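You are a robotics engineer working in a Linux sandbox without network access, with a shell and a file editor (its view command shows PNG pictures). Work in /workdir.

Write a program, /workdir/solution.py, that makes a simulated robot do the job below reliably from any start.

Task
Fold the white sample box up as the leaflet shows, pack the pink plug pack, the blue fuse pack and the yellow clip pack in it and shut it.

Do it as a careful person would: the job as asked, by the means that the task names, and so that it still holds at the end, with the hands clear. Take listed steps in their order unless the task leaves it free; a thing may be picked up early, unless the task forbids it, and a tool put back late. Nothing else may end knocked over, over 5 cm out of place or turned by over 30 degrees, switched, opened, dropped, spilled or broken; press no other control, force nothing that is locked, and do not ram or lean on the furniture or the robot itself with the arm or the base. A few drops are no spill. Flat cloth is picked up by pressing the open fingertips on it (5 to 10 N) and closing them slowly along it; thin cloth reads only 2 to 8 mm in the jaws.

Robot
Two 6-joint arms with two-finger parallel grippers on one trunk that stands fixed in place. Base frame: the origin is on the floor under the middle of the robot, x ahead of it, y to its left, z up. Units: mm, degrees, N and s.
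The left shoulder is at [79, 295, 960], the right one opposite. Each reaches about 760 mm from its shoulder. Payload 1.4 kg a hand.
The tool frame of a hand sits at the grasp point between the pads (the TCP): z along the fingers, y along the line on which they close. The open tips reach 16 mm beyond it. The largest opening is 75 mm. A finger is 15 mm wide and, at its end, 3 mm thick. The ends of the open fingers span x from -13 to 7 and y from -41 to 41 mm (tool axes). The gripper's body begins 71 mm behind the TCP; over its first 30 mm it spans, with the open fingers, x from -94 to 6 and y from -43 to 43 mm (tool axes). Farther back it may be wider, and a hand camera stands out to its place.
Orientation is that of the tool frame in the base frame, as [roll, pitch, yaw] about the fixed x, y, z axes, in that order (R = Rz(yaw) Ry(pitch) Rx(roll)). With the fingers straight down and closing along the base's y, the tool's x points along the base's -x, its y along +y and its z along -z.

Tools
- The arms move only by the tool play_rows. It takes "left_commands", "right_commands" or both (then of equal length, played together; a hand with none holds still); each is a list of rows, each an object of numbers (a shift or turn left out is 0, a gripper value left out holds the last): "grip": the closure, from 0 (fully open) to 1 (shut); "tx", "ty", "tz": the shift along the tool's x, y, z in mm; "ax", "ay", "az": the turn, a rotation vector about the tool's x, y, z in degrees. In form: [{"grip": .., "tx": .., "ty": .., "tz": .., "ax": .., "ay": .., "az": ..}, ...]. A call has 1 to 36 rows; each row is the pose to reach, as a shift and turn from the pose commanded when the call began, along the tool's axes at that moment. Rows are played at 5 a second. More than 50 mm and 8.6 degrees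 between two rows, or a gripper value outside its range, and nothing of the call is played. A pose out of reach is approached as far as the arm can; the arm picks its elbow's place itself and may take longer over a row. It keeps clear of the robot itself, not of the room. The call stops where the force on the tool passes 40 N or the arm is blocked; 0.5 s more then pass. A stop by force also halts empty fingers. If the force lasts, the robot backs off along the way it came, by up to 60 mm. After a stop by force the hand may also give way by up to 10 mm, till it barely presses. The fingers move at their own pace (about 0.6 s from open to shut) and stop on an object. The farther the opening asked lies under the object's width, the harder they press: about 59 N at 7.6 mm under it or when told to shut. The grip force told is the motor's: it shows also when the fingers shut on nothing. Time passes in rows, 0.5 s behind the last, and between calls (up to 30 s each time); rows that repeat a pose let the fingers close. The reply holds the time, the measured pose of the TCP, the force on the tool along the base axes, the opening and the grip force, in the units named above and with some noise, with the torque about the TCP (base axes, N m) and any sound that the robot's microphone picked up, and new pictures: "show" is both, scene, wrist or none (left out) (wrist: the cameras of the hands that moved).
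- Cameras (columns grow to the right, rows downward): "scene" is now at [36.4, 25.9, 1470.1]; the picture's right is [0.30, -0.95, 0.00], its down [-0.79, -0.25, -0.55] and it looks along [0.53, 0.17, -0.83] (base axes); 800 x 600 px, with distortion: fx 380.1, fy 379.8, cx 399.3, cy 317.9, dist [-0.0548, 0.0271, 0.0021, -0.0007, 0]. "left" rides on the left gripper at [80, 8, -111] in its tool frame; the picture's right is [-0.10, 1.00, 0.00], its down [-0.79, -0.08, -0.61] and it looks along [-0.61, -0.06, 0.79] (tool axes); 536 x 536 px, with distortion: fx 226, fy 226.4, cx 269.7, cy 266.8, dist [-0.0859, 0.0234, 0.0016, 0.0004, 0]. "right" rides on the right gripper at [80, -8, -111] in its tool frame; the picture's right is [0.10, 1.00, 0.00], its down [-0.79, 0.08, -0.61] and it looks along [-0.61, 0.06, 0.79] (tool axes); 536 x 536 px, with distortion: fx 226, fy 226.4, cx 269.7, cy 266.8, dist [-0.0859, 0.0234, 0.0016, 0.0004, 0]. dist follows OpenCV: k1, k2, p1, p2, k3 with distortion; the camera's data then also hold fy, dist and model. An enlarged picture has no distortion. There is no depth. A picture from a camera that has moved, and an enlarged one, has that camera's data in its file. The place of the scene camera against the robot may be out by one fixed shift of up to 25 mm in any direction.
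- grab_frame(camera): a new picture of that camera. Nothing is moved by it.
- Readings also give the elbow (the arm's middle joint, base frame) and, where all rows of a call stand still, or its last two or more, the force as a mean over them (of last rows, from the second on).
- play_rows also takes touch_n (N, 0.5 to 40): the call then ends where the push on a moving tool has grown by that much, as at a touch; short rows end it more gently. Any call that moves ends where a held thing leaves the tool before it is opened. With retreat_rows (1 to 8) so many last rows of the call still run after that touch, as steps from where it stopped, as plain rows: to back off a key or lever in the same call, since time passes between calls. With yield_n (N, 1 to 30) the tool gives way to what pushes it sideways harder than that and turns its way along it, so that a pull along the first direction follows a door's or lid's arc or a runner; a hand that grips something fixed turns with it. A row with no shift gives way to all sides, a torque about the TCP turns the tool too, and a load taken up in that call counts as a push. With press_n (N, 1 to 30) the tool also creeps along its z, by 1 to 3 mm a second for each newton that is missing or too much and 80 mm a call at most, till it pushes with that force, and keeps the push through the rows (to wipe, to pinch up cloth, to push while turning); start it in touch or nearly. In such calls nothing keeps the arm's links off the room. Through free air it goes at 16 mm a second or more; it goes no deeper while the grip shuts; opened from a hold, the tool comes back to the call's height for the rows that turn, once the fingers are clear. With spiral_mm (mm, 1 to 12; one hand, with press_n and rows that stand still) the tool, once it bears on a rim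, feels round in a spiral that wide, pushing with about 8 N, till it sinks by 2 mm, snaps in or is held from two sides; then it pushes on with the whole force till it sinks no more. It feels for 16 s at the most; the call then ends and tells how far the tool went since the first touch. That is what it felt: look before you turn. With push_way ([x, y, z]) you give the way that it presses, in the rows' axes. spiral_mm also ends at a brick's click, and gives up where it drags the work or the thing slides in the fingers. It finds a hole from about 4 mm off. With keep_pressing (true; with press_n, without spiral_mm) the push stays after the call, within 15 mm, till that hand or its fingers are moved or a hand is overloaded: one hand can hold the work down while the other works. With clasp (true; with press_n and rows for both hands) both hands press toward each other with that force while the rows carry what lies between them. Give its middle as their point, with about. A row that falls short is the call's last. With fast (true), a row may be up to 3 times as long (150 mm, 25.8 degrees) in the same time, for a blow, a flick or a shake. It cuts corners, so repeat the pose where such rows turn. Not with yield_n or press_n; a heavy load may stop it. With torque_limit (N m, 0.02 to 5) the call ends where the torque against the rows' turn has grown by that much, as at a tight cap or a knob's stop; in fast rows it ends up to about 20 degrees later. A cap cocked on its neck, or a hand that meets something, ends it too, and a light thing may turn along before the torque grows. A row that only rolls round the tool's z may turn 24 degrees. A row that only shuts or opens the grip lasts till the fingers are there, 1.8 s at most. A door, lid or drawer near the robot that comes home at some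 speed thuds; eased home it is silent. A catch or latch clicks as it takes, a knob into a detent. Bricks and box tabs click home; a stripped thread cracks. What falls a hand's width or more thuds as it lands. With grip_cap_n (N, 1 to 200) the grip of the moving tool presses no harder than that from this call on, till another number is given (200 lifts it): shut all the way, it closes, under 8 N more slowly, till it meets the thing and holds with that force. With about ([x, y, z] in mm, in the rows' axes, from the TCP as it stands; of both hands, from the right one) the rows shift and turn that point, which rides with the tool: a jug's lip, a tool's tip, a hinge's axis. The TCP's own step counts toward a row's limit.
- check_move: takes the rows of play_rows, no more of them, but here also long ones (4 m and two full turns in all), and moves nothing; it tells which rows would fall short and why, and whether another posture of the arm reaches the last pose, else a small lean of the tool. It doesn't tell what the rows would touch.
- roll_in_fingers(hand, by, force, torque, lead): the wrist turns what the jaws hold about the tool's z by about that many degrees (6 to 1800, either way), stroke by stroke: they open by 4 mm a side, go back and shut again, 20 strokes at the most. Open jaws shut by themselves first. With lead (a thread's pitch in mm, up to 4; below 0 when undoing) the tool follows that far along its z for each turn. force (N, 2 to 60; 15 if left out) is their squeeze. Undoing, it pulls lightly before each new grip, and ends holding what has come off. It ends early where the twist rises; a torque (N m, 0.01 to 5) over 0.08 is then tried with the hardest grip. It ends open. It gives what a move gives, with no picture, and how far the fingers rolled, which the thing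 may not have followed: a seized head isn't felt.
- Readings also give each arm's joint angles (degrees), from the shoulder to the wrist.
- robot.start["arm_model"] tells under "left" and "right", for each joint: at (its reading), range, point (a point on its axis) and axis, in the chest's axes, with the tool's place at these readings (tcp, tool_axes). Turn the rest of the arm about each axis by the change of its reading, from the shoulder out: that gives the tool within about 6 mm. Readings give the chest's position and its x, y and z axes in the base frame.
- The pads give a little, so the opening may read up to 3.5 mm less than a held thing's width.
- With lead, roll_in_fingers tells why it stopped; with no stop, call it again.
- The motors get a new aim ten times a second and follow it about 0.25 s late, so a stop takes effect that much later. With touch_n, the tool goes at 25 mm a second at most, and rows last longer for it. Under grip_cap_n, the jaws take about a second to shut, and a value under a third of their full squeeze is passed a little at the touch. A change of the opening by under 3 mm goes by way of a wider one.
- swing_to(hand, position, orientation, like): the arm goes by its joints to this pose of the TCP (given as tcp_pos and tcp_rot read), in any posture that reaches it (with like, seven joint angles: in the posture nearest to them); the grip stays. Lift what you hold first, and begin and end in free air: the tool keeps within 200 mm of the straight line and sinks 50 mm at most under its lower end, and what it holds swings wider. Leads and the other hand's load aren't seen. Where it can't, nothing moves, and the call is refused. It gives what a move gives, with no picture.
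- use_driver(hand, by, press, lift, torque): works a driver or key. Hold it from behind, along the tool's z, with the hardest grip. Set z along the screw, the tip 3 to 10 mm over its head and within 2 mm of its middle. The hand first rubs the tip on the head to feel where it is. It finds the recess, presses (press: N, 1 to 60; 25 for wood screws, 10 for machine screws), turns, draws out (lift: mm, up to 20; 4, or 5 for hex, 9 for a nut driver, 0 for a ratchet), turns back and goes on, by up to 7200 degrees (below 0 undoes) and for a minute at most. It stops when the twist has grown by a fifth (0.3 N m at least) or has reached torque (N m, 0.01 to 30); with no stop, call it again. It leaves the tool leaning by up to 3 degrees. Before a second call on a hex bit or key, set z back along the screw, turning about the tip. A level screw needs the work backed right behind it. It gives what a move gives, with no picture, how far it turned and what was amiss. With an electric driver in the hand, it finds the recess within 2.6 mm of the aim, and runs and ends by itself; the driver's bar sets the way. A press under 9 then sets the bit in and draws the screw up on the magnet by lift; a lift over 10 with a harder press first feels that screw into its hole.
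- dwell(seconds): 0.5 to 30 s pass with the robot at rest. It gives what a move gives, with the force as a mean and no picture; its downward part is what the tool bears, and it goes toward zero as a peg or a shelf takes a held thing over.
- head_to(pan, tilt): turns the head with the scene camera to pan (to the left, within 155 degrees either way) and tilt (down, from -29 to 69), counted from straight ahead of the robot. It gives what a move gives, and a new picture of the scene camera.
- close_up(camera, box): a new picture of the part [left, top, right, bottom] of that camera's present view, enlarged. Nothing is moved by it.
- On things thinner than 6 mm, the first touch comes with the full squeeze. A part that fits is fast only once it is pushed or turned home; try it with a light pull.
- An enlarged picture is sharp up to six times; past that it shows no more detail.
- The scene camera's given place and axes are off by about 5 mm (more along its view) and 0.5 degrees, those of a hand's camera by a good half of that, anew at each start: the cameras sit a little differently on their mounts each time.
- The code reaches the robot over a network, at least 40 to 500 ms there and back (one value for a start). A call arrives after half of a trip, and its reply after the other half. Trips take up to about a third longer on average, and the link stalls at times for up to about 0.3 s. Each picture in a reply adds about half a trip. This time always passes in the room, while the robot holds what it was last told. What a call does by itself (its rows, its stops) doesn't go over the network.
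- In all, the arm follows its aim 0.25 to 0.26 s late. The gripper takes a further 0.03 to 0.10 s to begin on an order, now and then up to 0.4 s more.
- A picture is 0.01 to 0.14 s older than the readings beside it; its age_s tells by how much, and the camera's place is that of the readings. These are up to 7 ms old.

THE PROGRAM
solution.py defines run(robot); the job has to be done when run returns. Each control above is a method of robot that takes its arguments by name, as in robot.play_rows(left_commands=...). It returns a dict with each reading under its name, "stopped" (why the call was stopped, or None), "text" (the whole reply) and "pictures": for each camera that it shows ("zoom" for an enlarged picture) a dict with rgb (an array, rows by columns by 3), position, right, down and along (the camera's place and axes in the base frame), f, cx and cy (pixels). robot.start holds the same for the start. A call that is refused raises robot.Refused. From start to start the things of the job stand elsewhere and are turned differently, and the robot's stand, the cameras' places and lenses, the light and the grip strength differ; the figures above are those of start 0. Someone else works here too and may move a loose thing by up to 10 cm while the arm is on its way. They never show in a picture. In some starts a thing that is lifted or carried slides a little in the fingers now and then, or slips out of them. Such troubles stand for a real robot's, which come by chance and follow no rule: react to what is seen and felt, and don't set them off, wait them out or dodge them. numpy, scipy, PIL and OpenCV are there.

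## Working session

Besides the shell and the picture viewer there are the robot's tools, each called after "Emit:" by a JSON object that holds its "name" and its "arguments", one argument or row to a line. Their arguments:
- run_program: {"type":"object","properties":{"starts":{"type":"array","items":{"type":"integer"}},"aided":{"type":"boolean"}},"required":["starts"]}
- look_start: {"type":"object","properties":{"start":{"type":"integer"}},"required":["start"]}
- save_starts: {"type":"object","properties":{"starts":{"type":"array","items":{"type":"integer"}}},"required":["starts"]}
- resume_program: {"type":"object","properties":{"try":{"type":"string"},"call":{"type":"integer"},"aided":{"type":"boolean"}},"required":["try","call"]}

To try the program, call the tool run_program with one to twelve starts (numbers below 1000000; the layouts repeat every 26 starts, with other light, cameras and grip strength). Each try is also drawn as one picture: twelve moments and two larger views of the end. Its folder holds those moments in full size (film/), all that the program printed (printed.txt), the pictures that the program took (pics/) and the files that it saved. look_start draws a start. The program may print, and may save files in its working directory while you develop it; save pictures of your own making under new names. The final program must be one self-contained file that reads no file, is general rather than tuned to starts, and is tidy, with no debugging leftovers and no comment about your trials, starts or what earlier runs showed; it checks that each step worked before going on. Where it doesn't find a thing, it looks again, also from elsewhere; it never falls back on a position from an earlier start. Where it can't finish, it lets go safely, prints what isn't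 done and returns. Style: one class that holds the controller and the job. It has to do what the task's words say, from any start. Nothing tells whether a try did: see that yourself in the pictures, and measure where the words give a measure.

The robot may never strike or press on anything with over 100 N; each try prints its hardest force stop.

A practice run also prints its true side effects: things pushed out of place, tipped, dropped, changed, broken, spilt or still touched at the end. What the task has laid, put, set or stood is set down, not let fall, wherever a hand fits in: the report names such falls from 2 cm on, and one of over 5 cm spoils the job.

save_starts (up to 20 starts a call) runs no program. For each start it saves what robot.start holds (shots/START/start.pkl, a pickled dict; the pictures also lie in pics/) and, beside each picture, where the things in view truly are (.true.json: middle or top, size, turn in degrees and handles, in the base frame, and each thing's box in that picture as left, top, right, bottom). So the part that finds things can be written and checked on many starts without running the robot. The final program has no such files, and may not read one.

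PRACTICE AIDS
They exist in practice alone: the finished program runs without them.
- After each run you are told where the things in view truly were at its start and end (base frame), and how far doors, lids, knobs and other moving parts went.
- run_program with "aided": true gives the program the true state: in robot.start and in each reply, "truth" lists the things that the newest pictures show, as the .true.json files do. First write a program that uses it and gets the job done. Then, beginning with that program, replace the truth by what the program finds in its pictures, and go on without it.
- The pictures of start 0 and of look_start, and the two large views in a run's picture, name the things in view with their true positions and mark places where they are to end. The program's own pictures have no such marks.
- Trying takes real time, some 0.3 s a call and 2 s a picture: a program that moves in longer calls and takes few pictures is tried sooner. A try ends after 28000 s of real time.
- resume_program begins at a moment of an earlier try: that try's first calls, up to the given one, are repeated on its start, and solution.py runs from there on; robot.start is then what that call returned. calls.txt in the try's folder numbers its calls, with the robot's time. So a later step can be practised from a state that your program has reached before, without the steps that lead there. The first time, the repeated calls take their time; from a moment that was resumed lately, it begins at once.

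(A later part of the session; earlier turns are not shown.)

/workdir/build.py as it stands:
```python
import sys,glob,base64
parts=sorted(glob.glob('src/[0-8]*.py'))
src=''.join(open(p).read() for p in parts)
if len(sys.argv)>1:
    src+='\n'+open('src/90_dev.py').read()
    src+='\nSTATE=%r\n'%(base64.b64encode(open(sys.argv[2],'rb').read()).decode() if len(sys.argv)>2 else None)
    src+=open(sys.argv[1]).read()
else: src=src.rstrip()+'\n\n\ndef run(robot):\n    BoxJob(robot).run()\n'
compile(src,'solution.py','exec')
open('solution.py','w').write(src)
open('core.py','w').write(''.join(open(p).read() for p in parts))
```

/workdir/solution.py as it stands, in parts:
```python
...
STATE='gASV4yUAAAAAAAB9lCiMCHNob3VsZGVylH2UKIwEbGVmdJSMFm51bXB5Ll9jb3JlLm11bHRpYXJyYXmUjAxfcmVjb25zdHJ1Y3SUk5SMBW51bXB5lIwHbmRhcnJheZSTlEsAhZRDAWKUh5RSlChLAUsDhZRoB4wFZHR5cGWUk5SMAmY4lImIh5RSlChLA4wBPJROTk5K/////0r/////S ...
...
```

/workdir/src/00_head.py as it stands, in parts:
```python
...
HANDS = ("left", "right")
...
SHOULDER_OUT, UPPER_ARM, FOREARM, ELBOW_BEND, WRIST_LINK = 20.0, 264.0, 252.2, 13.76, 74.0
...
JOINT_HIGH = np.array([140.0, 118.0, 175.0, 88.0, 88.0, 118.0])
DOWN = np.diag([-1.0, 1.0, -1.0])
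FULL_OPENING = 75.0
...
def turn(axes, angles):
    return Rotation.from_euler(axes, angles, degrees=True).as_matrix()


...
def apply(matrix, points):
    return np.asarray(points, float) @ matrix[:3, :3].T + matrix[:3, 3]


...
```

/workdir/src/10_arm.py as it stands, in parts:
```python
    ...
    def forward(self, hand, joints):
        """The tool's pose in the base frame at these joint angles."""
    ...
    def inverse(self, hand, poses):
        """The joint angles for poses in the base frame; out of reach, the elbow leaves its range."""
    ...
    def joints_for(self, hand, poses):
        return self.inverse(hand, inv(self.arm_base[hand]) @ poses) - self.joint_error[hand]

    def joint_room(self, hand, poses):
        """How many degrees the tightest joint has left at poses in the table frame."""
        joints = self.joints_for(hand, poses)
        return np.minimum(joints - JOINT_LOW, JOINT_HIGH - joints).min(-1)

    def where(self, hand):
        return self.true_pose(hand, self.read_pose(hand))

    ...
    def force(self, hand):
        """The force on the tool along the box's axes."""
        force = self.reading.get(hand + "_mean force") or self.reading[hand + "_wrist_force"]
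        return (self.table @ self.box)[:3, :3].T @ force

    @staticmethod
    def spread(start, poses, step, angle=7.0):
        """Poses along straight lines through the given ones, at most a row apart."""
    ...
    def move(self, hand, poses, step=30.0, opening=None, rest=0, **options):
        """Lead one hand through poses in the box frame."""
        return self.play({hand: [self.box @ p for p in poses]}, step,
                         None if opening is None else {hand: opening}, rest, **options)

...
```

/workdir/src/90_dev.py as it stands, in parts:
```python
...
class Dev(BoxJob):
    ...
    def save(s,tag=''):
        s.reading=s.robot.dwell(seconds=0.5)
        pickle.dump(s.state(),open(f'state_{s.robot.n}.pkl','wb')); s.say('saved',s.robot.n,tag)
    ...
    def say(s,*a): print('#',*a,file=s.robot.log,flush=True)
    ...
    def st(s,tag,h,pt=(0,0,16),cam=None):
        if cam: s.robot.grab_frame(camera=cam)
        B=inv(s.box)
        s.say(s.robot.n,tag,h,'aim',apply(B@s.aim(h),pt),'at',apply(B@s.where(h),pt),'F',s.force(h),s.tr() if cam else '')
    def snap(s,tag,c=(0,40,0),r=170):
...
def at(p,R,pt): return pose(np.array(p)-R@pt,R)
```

View /workdir/pics/m.png

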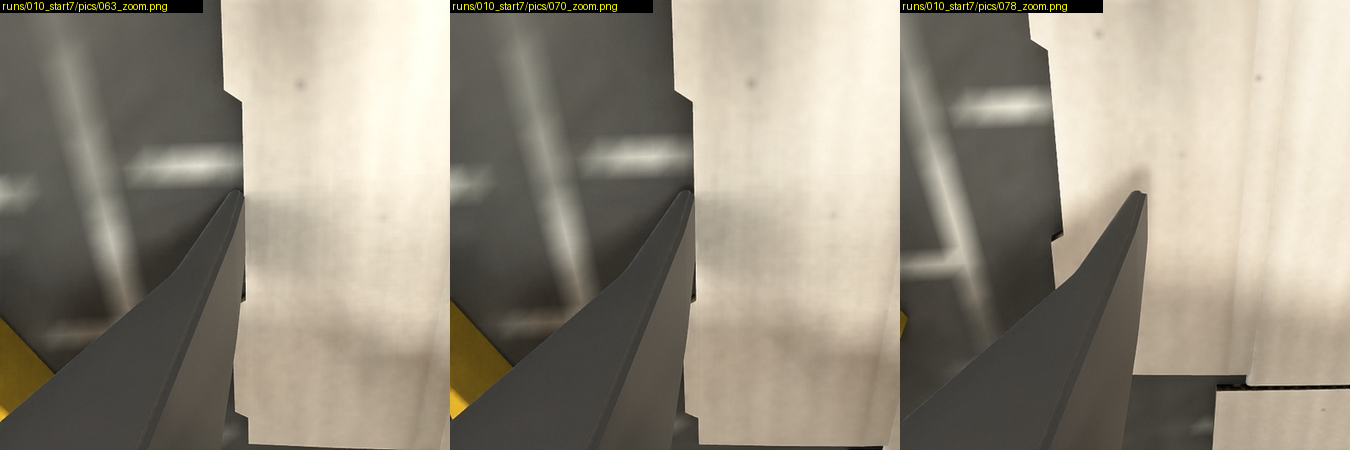

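```bash
cd /workdir
python3 - <<'E'
s=open('src/00_head.py').read()
s=s.replace("DOWN = np","JOINT_STIFFNESS = np.array([70.0, 70.0, 45.0, 12.5, 10.5, 10.5])  # N m / rad\nDOWN = np")
open('src/00_head.py','w').write(s)
s=open('src/10_arm.py').read()
s=s.replace('''    @staticmethod
    def spread''','''    def pushing(self, hand, tool, force):
        """The pose to ask for so that the soft arm stays at a pose and pushes with a force, all in the box frame."""
        joints = self.joints_for(hand, self.box @ tool)
        frame = inv(self.box) @ self.arm_base[hand]
        nudged = frame @ self.forward(hand, joints + np.vstack([np.zeros(6), np.eye(6)]) * 0.01)
        tips = nudged[:, :3, 3] + 16 * nudged[:, :3, 2]
        torques = (tips[1:] - tips[0]) @ force / 1000 / np.radians(0.01)
        return frame @ self.forward(hand, joints + np.degrees(torques / JOINT_STIFFNESS))

    @staticmethod
    def finger_balls(opening):
        """Balls (x, y, z, radius in the tool frame) that fill the two fingers."""
        balls = []
        for back in (1.4, 5, 10, 16, 23, 31, 40, 50, 61, 74):
            radius = np.interp(back, (0, 28, 55, 75), (1.35, 3.3, 8.5, 12))
            edge = np.interp(back, (0, 61, 72), (-6, -66, -92))
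            for x in np.linspace(7 - radius, edge + radius, 3 + int(back / 14)):
                balls += [(x, s * (opening / 2 + radius), 16 - back, radius) for s in (-1, 1)]
        return np.array(balls)

    def bulk(self, hand, tools, opening):
        """Centres and radii of balls that fill a hand and its forearm, for tool poses in the box frame."""
        balls = [(x, y, -86, 17) for x in (-79, -56, -32, -9) for y in (-28, 0, 28)]
        balls += [(-44, 0, -115, 31), (-44, 0, -140, 31), (-44, 0, -166, 36), (88, 9 if hand == "left" else -9, -122, 20)]
        balls = np.vstack([self.finger_balls(opening), balls, [(x, 0, -128, 11) for x in range(-5, 70, 17)]])
        centres = balls[:, :3] @ np.swapaxes(tools[..., :3, :3], -1, -2) + tools[..., None, :3, 3]
        q = np.radians(self.inverse(hand, inv(self.arm_base[hand]) @ self.box @ tools))[..., None, :]
        upper, fore, wrist = q[..., 1], q[..., 1] + q[..., 2] - np.radians(ELBOW_BEND), q[..., 1:4].sum(-1)
        along, down, out, radii = np.array([(1, 1, 45, 36), (1, 0.5, 35, 32), (1, 0, 0, 42), (0.8, 0, 0, 40),
                                            (0.6, 0, 0, 40), (0.4, 0, 0, 40)]).T
        reach = (SHOULDER_OUT + UPPER_ARM * np.sin(upper) + along * FOREARM * np.sin(fore)
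                 + down * WRIST_LINK * np.sin(wrist) - out * np.cos(wrist))
        up = (UPPER_ARM * np.cos(upper) + along * FOREARM * np.cos(fore)
              + down * WRIST_LINK * np.cos(wrist) + out * np.sin(wrist))
        arm = self.shoulder[hand] + np.stack([reach * np.cos(q[..., 0]), reach * np.sin(q[..., 0]), up], -1)
        return np.concatenate([centres, apply(inv(self.box) @ self.arm_base[hand], arm)], -2), np.r_[balls[:, 3], radii]

    @staticmethod
    def gap(one, other):
        """The least distance between two sets of balls; the first may hold many poses."""
        (a, ra), (b, rb) = one, other
        squares = (a ** 2).sum(-1)[..., None] + (b ** 2).sum(-1) - 2 * a @ b.T
        return (np.sqrt(np.maximum(squares, 0)) - rb - ra[:, None]).min((-1, -2))

    @staticmethod
    def spread''')
open('src/10_arm.py','w').write(s)
s=open('src/90_dev.py').read()
s=s.replace("'F',s.force(h),","'F',s.force(h),'gap %.0f'%s.gap(*[s.bulk(k,B@s.where(k),s.opening[k]) for k in HANDS]),")
open('src/90_dev.py','w').write(s)
E
cat > exp/e9.py <<'E'
def run(robot):
    j=Dev(robot,STATE)
    pt=(6,0,16); h='right'
    R=turn('x',50)@turn('z',90)@DOWN
    j.move(h,[at([15,-35,40],R,pt),at([15,-35,6],R,pt)],opening=60)
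    j.move(h,[at([15,-35,0],R,pt),j.pushing(h,at([15,-35,3],R,pt),[0,0,-18])],step=6,rest=2); j.st('press',h,pt)
    h='left'; w=60; pt=(0,w/2,16); y=35
    R=turn('y',-8)@turn('z',90)@DOWN
    j.say('room',j.joint_room(h,at([-122,y,0],R,pt)),R@[0,1,0])
    if j.joint_room(h,at([-122,y,0],R,pt))<3: R=turn('y',-8)@turn('z',-90)@DOWN; pt=(0,-w/2,16); y=45
    j.move(h,[at([-122,y+100,100],R,pt),at([-122,y,50],R,pt),at([-121,y,10],R,pt)],opening=w); j.st('above',h,pt)
    j.move(h,[j.pushing(h,at([-120,y,0],R,pt),[0,0,-1.5])],step=3,rest=1); j.st('down',h,pt)
    j.save()
    def arc(a,r=43): return np.array([-71.5-r*np.cos(np.radians(a)),y,r*np.sin(np.radians(a))])
    def frc(a,n,t): c,s=np.cos(np.radians(a)),np.sin(np.radians(a)); return np.array([c*n+s*t,0,-s*n+c*t])
    j.move(h,[j.pushing(h,at(arc(0),R,pt),[6,0,-1.5])],step=6,rest=1); j.st('push',h,pt)
    j.move(h,[j.pushing(h,at(arc(a),R,pt),frc(a,6,1.5)) for a in (8,16,24,32,40)],step=30); j.st('lift',h,pt,h)
    j.robot.close_up(camera=h,box=[160,150,380,370])
    j.move(h,[at(arc(40,52),R,pt),at([-125,y,30],R,pt)],step=10); j.st('off',h,pt,h)
    j.robot.dwell(seconds=10); j.st('later',h,pt,h)
    j.save()
E
python3 build.py exp/e9.py runs/005_start7/state_37.pkl
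```

```text
(no output)
```

Emit:
{"name": "resume_program", "arguments": {
  "try": "runs/005_start7",
  "call": 37,
  "aided": true
}}

```text
start 7: the program ran to its end; ended at 97 s after 14 calls; force stops 0; side effects: sample box is still touched; clip pack is still touched; picture: runs/011_start7/film.png
truly, at the start (base frame, mm): white sample box middle [458.0, 43.0, 751.0], turned -5.0 degrees; pink plug pack middle [357.0, -225.0, 759.0], turned -95.0 degrees; white sample box inside top [458.0, 44.0, 753.0], turned -5.0 degrees; blue fuse pack middle [452.0, -289.0, 759.0], turned 8.0 degrees; yellow clip pack middle [484.0, -187.0, 759.0], turned -68.0 degrees; blue trial plug middle [405.0, -365.0, 794.0], turned -90.0 degrees; white sample box left side middle [365.0, 50.0, 751.0], turned to -0.0 degrees (shut 90.0, open 0.0); white sample box left front ear middle [358.0, -35.0, 751.0], turned to -0.0 degrees (shut 90.0, open 0.0); red trial plug middle [405.0, -430.0, 794.0], turned -90.0 degrees; white sample box left back ear middle [372.0, 133.0, 751.0], turned to 0.0 degrees (shut 90.0, open 0.0); white sample box inner wall middle [447.0, -90.0, 751.0], turned to 0.0 degrees (shut 90.0, open 0.0); white twin adaptor middle [507.0, -400.0, 786.0], turned -90.0 degrees; white sample box front wall middle [451.0, -40.0, 751.0], turned to -0.0 degrees (shut 90.0, open 0.0); white sample box wall top middle [449.0, -65.0, 751.0], turned to -0.0 degrees (shut 90.0, open 0.0); white sample box back wall middle [465.0, 126.0, 751.0], turned to -0.0 degrees (shut 90.0, open 0.0); white sample box left lid wing middle [389.0, 213.0, 751.0], turned to 0.0 degrees (shut 90.0, open 0.0)
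truly, at the end (base frame, mm): white sample box middle [458.0, 43.0, 751.0], turned -5.0 degrees; pink plug pack middle [357.0, -225.0, 759.0], turned -95.0 degrees; white sample box inside top [458.0, 44.0, 753.0], turned -5.0 degrees; blue fuse pack middle [452.0, -289.0, 759.0], turned 8.0 degrees; yellow clip pack middle [484.0, -187.0, 759.0], turned -68.0 degrees; white sample box front wall middle [451.0, -40.0, 751.0], turned to 0.0 degrees (shut 90.0, open 0.0); white sample box left side middle [365.0, 50.0, 751.0], turned to 0.0 degrees (shut 90.0, open 0.0); white sample box left back ear middle [372.0, 133.0, 752.0], turned to 0.0 degrees (shut 90.0, open 0.0); white sample box wall top middle [449.0, -65.0, 752.0], turned to -0.0 degrees (shut 90.0, open 0.0); white sample box right front ear middle [544.0, -50.0, 751.0], turned to 0.0 degrees (shut 90.0, open 0.0); white sample box right side middle [551.0, 35.0, 751.0], turned to 0.0 degrees (shut 90.0, open 0.0); white sample box inner wall middle [447.0, -90.0, 752.0], turned to -0.0 degrees (shut 90.0, open 0.0); white sample box back wall middle [465.0, 126.0, 751.0], turned to 0.0 degrees (shut 90.0, open 0.0); white sample box left front ear middle [358.0, -35.0, 752.0], turned to 0.0 degrees (shut 90.0, open 0.0); white sample box left lid wing middle [389.0, 213.0, 751.0], turned to 0.0 degrees (shut 90.0, open 0.0); white sample box right back ear middle [558.0, 117.0, 752.0], turned to 0.0 degrees (shut 90.0, open 0.0)
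truly, parts that move: white sample box left side turns from 90 (shut) to 0 (open) degrees: -0 at the start, -0 to -0 on the way, 0 at the end; white sample box left front ear turns from 90 (shut) to 0 (open) degrees: -0 at the start, -0 to -0 on the way, 0 at the end; white sample box left back ear turns from 90 (shut) to 0 (open) degrees: 0 at the start, 0 to 0 on the way, 0 at the end; white sample box inner wall turns from 90 (shut) to 0 (open) degrees: 0 at the start, 0 to 0 on the way, -0 at the end; white sample box front wall turns from 90 (shut) to 0 (open) degrees: -0 at the start, -0 to -0 on the way, 0 at the end; white sample box wall top turns from 90 (shut) to 0 (open) degrees: -0 at the start, -0 to -0 on the way, -0 at the end; white sample box back wall turns from 90 (shut) to 0 (open) degrees: -0 at the start, -0 to -0 on the way, 0 at the end; white sample box left lid wing turns from 90 (shut) to 0 (open) degrees: 0 at the start, 0 to 0 on the way, 0 at the end
```

```bash
cd /workdir; ./lg
```

```text
/workdir/runs/011_start7
# 39 press right aim [-57.3 -98.  -86.8] at [ 12.8 -38.3  -5.3] F [ 0.8  0.5 22. ] gap 241 
# room 3.5013901980620687 [-1.   0.  -0.1]
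# 40 above left aim [-121.   35.   10.] at [-120.6   33.6   14.5] F [0.1 0.4 0.6] gap 61 
# 41 down left aim [-133.2   46.6   -4.8] at [-129.2   43.7   -0.2] F [ 0.2 -0.2  2.1] gap 67 
# saved 42 
# 43 push left aim [-70.7  36.1  14.3] at [-72.8  34.4  14.7] F [-0.2  0.4  0.6] gap 38 
# 45 lift left aim [-71.3  40.6  35.2] at [-72.1  39.9  33.1] F [-0.7 -0.5 -0.3] gap 42  | box [458.0, 43.0, 751.0] -5.0 tilt 0
# 48 off left aim [-125.   35.   30.] at [-125.3   36.8   28.2] F [ 1.5 -0.5  0.4] gap 64  | box [458.0, 43.0, 751.0] -5.0 tilt 0
# 50 later left aim [-125.   35.   30.] at [-125.3   36.8   28.2] F [ 1.5 -0.5  0.4] gap 64  | box [458.0, 43.0, 751.0] -5.0 tilt 0
# saved 51 
```

```bash
cd /workdir && ls && wc -l src/* && cat src/00_head.py src/10_arm.py
```

```text
ba.pkl
ba.py
ba2.py
build.py
core.py
dev.py
exp
kin.py
lg
mont.py
pics
runs
shots
solution.py
src
start0
stiff.py
  106 src/00_head.py
  147 src/10_arm.py
  207 src/20_see.py
   58 src/90_dev.py
  518 total
"""Fold the white sample box, pack the three packs in it and shut it.

Frames: "base" is the robot's; "table" lies in the table top where the flat blank was first seen; "box" rides
on the underside of the box's floor, with y toward the lid and z up. Units are mm, degrees and N.
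"""
import cv2
import numpy as np
from numpy.linalg import inv, norm
from scipy.ndimage import map_coordinates
from scipy.optimize import least_squares
from scipy.spatial.transform import Rotation

HANDS = ("left", "right")

# The arm's links, and its joints' ranges from the shoulder to the wrist.
SHOULDER_OUT, UPPER_ARM, FOREARM, ELBOW_BEND, WRIST_LINK = 20.0, 264.0, 252.2, 13.76, 74.0
WRIST_TO_TCP = np.array([44.0, 0.0, 166.3])
JOINT_LOW = np.array([-140.0, -88.0, 16.0, -88.0, -88.0, -118.0])
JOINT_HIGH = np.array([140.0, 118.0, 175.0, 88.0, 88.0, 118.0])
JOINT_STIFFNESS = np.array([70.0, 70.0, 45.0, 12.5, 10.5, 10.5])  # N m / rad
DOWN = np.diag([-1.0, 1.0, -1.0])
FULL_OPENING = 75.0

# The blank: each panel's parent, a point on its crease, the crease's axis, and its outline when flat.
CARD = 3.0
PANELS = {
    "floor": (None, (0, 0), (1, 0), [(-71.5, -61.5), (71.5, -61.5), (71.5, 61.5), (-71.5, 61.5)]),
    "front": ("floor", (0, -61.5), (-1, 0), [(-72.8, -61.5), (-72.8, -104.6), (72.8, -104.6), (72.8, -61.5)]),
    "rim": ("front", (0, -104.6), (-1, 0), [(-68.7, -104.6), (-68.7, -111.3), (68.7, -111.3), (68.7, -104.6)]),
    "inner": ("rim", (0, -111.3), (-1, 0),
              [(-68.7, -111.3), (-66, -151.1), (-56.7, -151.1), (-54.7, -154), (-23.7, -154), (-21.7, -151.1),
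               (21.7, -151.1), (23.7, -154), (54.7, -154), (56.7, -151.1), (66, -151.1), (68.7, -111.3)]),
    "back": ("floor", (0, 61.5), (1, 0), [(71.5, 61.5), (71.5, 104.7), (-71.5, 104.7), (-71.5, 61.5)]),
    "lid": ("back", (0, 104.7), (1, 0), [(67, 104.7), (67, 217.6), (-67, 217.6), (-67, 104.7)]),
    "flap": ("lid", (0, 217.6), (1, 0), [(62.3, 217.6), (50.7, 252), (-50.7, 252), (-62.3, 217.6)]),
}
for _side, _s in (("far", 1), ("near", -1)):
    for _name, _parent, _point, _axis, _outline in (
            ("side", "floor", (71.5, 0), (0, -1), [(71.5, -58.2), (114.5, -58.2), (114.5, 58.2), (71.5, 58.2)]),
            ("front ear", _side + " side", (94, -58.2), (-1, 0),
             [(75.6, -58.2), (75.6, -113), (103, -113), (112.6, -93), (112.6, -58.2)]),
            ("back ear", _side + " side", (94, 58.2), (1, 0),
             [(112.6, 58.2), (112.6, 88), (103, 108.4), (75.6, 108.4), (75.6, 58.2)]),
            ("wing", "lid", (67, 161), (0, -1),
             [(67, 111), (74, 112.7), (80, 116.8), (87, 123.7), (94, 134.7), (102, 149), (102, 197.2), (67, 210.2)])):
        PANELS[_side + " " + _name] = (_parent, (_s * _point[0], _point[1]), (_axis[0], _s * _axis[1]),
                                       [(_s * x, y) for x, y in _outline][::_s])
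SLOTS = [[(x, -56.5), (x, -52), (x + 37, -52), (x + 37, -56.5)] for x in (-57.5, 20.5)]


class Stuck(Exception):
    """A step that could not be done."""


def turn(axes, angles):
    return Rotation.from_euler(axes, angles, degrees=True).as_matrix()


def pose(position=(0, 0, 0), rotation=np.eye(3)):
    position, rotation = np.asarray(position, float), np.asarray(rotation, float)
    matrix = np.zeros(np.broadcast_shapes(position.shape[:-1], rotation.shape[:-2]) + (4, 4))
    matrix[..., :3, :3], matrix[..., :3, 3], matrix[..., 3, 3] = rotation, position, 1.0
    return matrix


def from_step(step):
    """The pose of a shift and a rotation vector."""
    step = np.array(step, float)
    return pose(step[..., :3], Rotation.from_rotvec(step[..., 3:], degrees=True).as_matrix())


def to_step(matrix):
    return np.concatenate([matrix[..., :3, 3], Rotation.from_matrix(matrix[..., :3, :3]).as_rotvec(degrees=True)], -1)


def apply(matrix, points):
    return np.asarray(points, float) @ matrix[:3, :3].T + matrix[:3, 3]


def unit(vectors):
    vectors = np.asarray(vectors, float)
    return vectors / np.maximum(norm(vectors, axis=-1, keepdims=True), 1e-9)


class BoxJob:
    """The controller and the job."""

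    def __init__(self, robot):
        self.robot = robot
        self.reading = robot.start
        chest = np.array(robot.start["chest position"])
        self.shoulder = {h: chest + [*robot.start["arm_model"][h]["point"][0][:2], 0.0] for h in HANDS}
        self.command = {h: self.read_pose(h) for h in HANDS}
        self.opening = {h: FULL_OPENING for h in HANDS}
        self.joint_error = {h: np.zeros(6) for h in HANDS}
        self.arm_base = {h: pose() for h in HANDS}
        self.mount = {h: inv(self.read_pose(h)) @ self.camera_pose(robot.start["pictures"][h]) for h in HANDS}
        self.mount_error = {h: np.zeros(6) for h in HANDS}
        self.sightings = {h: [] for h in HANDS}
        self.tip_rays = {}
        self.scene = robot.start["pictures"]["scene"]
        self.scene_base = pose()
        self.table = pose()
        self.box = pose()
        self.angle = dict.fromkeys(PANELS, 0.0)

    # ---------------------------------------------------------------- the arms

    def read_pose(self, hand):
        return pose(self.reading[hand + "_tcp_pos"], turn("xyz", self.reading[hand + "_tcp_rot"]))

    def forward(self, hand, joints):
        """The tool's pose in the base frame at these joint angles."""
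        q = np.radians(joints)
        upper, fore, wrist = q[..., 1], q[..., 1] + q[..., 2] - np.radians(ELBOW_BEND), q[..., 1:4].sum(-1)
        out = SHOULDER_OUT + UPPER_ARM * np.sin(upper) + FOREARM * np.sin(fore) + WRIST_LINK * np.sin(wrist)
        up = UPPER_ARM * np.cos(upper) + FOREARM * np.cos(fore) + WRIST_LINK * np.cos(wrist)
        rotation = (Rotation.from_euler("ZYX", np.stack([q[..., 0], wrist, q[..., 4]], -1))
                    * Rotation.from_rotvec(q[..., 5:] * [0, 0, 1])).as_matrix()
        centre = self.shoulder[hand] + np.stack([out * np.cos(q[..., 0]), out * np.sin(q[..., 0]), up], -1)
        return pose(centre + rotation @ WRIST_TO_TCP, rotation)

    def inverse(self, hand, poses):
        """The joint angles for poses in the base frame; out of reach, the elbow leaves its range."""
        x, z = poses[..., :3, 0], poses[..., :3, 2]
        centre = poses[..., :3, 3] - poses[..., :3, :3] @ WRIST_TO_TCP - self.shoulder[hand]
        swing = np.arctan2(centre[..., 1], centre[..., 0])
        radial = np.stack([np.cos(swing), np.sin(swing), 0 * swing], -1)
        across = np.cross([0, 0, 1], radial)
        wrist = np.arctan2((z * radial).sum(-1), z[..., 2]) % (2 * np.pi)
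        lean = -np.arcsin(np.clip((z * across).sum(-1), -1, 1))
        unrolled = unit(np.cross(across, z))
        roll = np.arctan2((np.cross(unrolled, x) * z).sum(-1), (unrolled * x).sum(-1))
        out = (centre * radial).sum(-1) - SHOULDER_OUT - WRIST_LINK * np.sin(wrist)
        up = centre[..., 2] - WRIST_LINK * np.cos(wrist)
        bend = np.arccos(np.clip((out ** 2 + up ** 2 - UPPER_ARM ** 2 - FOREARM ** 2) / (2 * UPPER_ARM * FOREARM), -1, 1))
        upper = np.arctan2(out, up) - np.arctan2(FOREARM * np.sin(bend), UPPER_ARM + FOREARM * np.cos(bend))
        elbow = bend + np.radians(ELBOW_BEND)
        return np.degrees(np.stack([swing, upper, elbow, wrist - upper - elbow, lean, roll], -1))

    def true_pose(self, hand, read):
        """Where the tool truly is in the table frame when the motors read this pose."""
        return self.arm_base[hand] @ self.forward(hand, self.inverse(hand, read) + self.joint_error[hand])

    def joints_for(self, hand, poses):
        return self.inverse(hand, inv(self.arm_base[hand]) @ poses) - self.joint_error[hand]

    def joint_room(self, hand, poses):
        """How many degrees the tightest joint has left at poses in the table frame."""
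        joints = self.joints_for(hand, poses)
        return np.minimum(joints - JOINT_LOW, JOINT_HIGH - joints).min(-1)

    def where(self, hand):
        return self.true_pose(hand, self.read_pose(hand))

    def aim(self, hand):
        return self.true_pose(hand, self.command[hand])

    def force(self, hand):
        """The force on the tool along the box's axes."""
        force = self.reading.get(hand + "_mean force") or self.reading[hand + "_wrist_force"]
        return (self.table @ self.box)[:3, :3].T @ force

    def pushing(self, hand, tool, force):
        """The pose to ask for so that the soft arm stays at a pose and pushes with a force, all in the box frame."""
        joints = self.joints_for(hand, self.box @ tool)
        frame = inv(self.box) @ self.arm_base[hand]
        nudged = frame @ self.forward(hand, joints + np.vstack([np.zeros(6), np.eye(6)]) * 0.01)
        tips = nudged[:, :3, 3] + 16 * nudged[:, :3, 2]
        torques = (tips[1:] - tips[0]) @ force / 1000 / np.radians(0.01)
        return frame @ self.forward(hand, joints + np.degrees(torques / JOINT_STIFFNESS))

    @staticmethod
    def finger_balls(opening):
        """Balls (x, y, z, radius in the tool frame) that fill the two fingers."""
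        balls = []
        for back in (1.4, 5, 10, 16, 23, 31, 40, 50, 61, 74):
            radius = np.interp(back, (0, 28, 55, 75), (1.35, 3.3, 8.5, 12))
            edge = np.interp(back, (0, 61, 72), (-6, -66, -92))
            for x in np.linspace(7 - radius, edge + radius, 3 + int(back / 14)):
                balls += [(x, s * (opening / 2 + radius), 16 - back, radius) for s in (-1, 1)]
        return np.array(balls)

    def bulk(self, hand, tools, opening):
        """Centres and radii of balls that fill a hand and its forearm, for tool poses in the box frame."""
        balls = [(x, y, -86, 17) for x in (-79, -56, -32, -9) for y in (-28, 0, 28)]
        balls += [(-44, 0, -115, 31), (-44, 0, -140, 31), (-44, 0, -166, 36), (88, 9 if hand == "left" else -9, -122, 20)]
        balls = np.vstack([self.finger_balls(opening), balls, [(x, 0, -128, 11) for x in range(-5, 70, 17)]])
        centres = balls[:, :3] @ np.swapaxes(tools[..., :3, :3], -1, -2) + tools[..., None, :3, 3]
        q = np.radians(self.inverse(hand, inv(self.arm_base[hand]) @ self.box @ tools))[..., None, :]
        upper, fore, wrist = q[..., 1], q[..., 1] + q[..., 2] - np.radians(ELBOW_BEND), q[..., 1:4].sum(-1)
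        along, down, out, radii = np.array([(1, 1, 45, 36), (1, 0.5, 35, 32), (1, 0, 0, 42), (0.8, 0, 0, 40),
                                            (0.6, 0, 0, 40), (0.4, 0, 0, 40)]).T
        reach = (SHOULDER_OUT + UPPER_ARM * np.sin(upper) + along * FOREARM * np.sin(fore)
                 + down * WRIST_LINK * np.sin(wrist) - out * np.cos(wrist))
        up = (UPPER_ARM * np.cos(upper) + along * FOREARM * np.cos(fore)
              + down * WRIST_LINK * np.cos(wrist) + out * np.sin(wrist))
        arm = self.shoulder[hand] + np.stack([reach * np.cos(q[..., 0]), reach * np.sin(q[..., 0]), up], -1)
        return np.concatenate([centres, apply(inv(self.box) @ self.arm_base[hand], arm)], -2), np.r_[balls[:, 3], radii]

    @staticmethod
    def gap(one, other):
        """The least distance between two sets of balls; the first may hold many poses."""
        (a, ra), (b, rb) = one, other
        squares = (a ** 2).sum(-1)[..., None] + (b ** 2).sum(-1) - 2 * a @ b.T
        return (np.sqrt(np.maximum(squares, 0)) - rb - ra[:, None]).min((-1, -2))

    @staticmethod
    def spread(start, poses, step, angle=7.0):
        """Poses along straight lines through the given ones, at most a row apart."""
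        rows = []
        for goal in poses:
            whole = to_step(inv(start) @ goal)
            count = max(1, int(np.ceil(max(norm(whole[:3]) / step, norm(whole[3:]) / angle) - 0.05)))
            rows += list(start @ from_step(np.outer(np.arange(1, count + 1) / count, whole)))
            start = goal
        return rows

    def play(self, paths, step=30.0, opening=None, rest=0, **options):
        """Lead the hands through poses in the table frame; True if the call was not stopped."""
        opening = opening or {}
        rows = {h: self.spread(self.aim(h), poses, step) or [self.aim(h)] for h, poses in paths.items()}
        count = max(map(len, rows.values())) + rest
        for hand, poses in rows.items():
            joints = self.joints_for(hand, np.array(poses + poses[-1:] * (count - len(poses))))
            rows[hand] = self.forward(hand, np.clip(joints, JOINT_LOW + 0.5, JOINT_HIGH - 0.5))
        self.opening.update(opening)
        for first in range(0, count, 36):
            commands = {}
            for hand, poses in rows.items():
                steps = to_step(inv(self.command[hand]) @ poses[first:first + 36])
                grip = {"grip": 1 - opening[hand] / FULL_OPENING} if hand in opening else {}
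                commands[hand + "_commands"] = [dict(zip(("tx", "ty", "tz", "ax", "ay", "az"), s.tolist()), **grip)
                                                for s in steps]
            self.reading = self.robot.play_rows(**commands, **options)
            for hand, poses in rows.items():
                cut_short = self.reading["stopped"] or hand + " hand out of reach" in self.reading["text"]
                self.command[hand] = self.read_pose(hand) if cut_short else poses[first:first + 36][-1]
            if self.reading["stopped"]:
                return False
        return True

    def move(self, hand, poses, step=30.0, opening=None, rest=0, **options):
        """Lead one hand through poses in the box frame."""
        return self.play({hand: [self.box @ p for p in poses]}, step,
                         None if opening is None else {hand: opening}, rest, **options)

    def swing(self, hand, goal):
        """Go by the joints to a pose in the base frame."""
        angles = Rotation.from_matrix(goal[:3, :3]).as_euler("xyz", degrees=True)
        self.reading = self.robot.swing_to(hand=hand, position=goal[:3, 3].tolist(), orientation=angles.tolist())
        self.command[hand] = self.read_pose(hand) if self.reading["stopped"] else goal
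```

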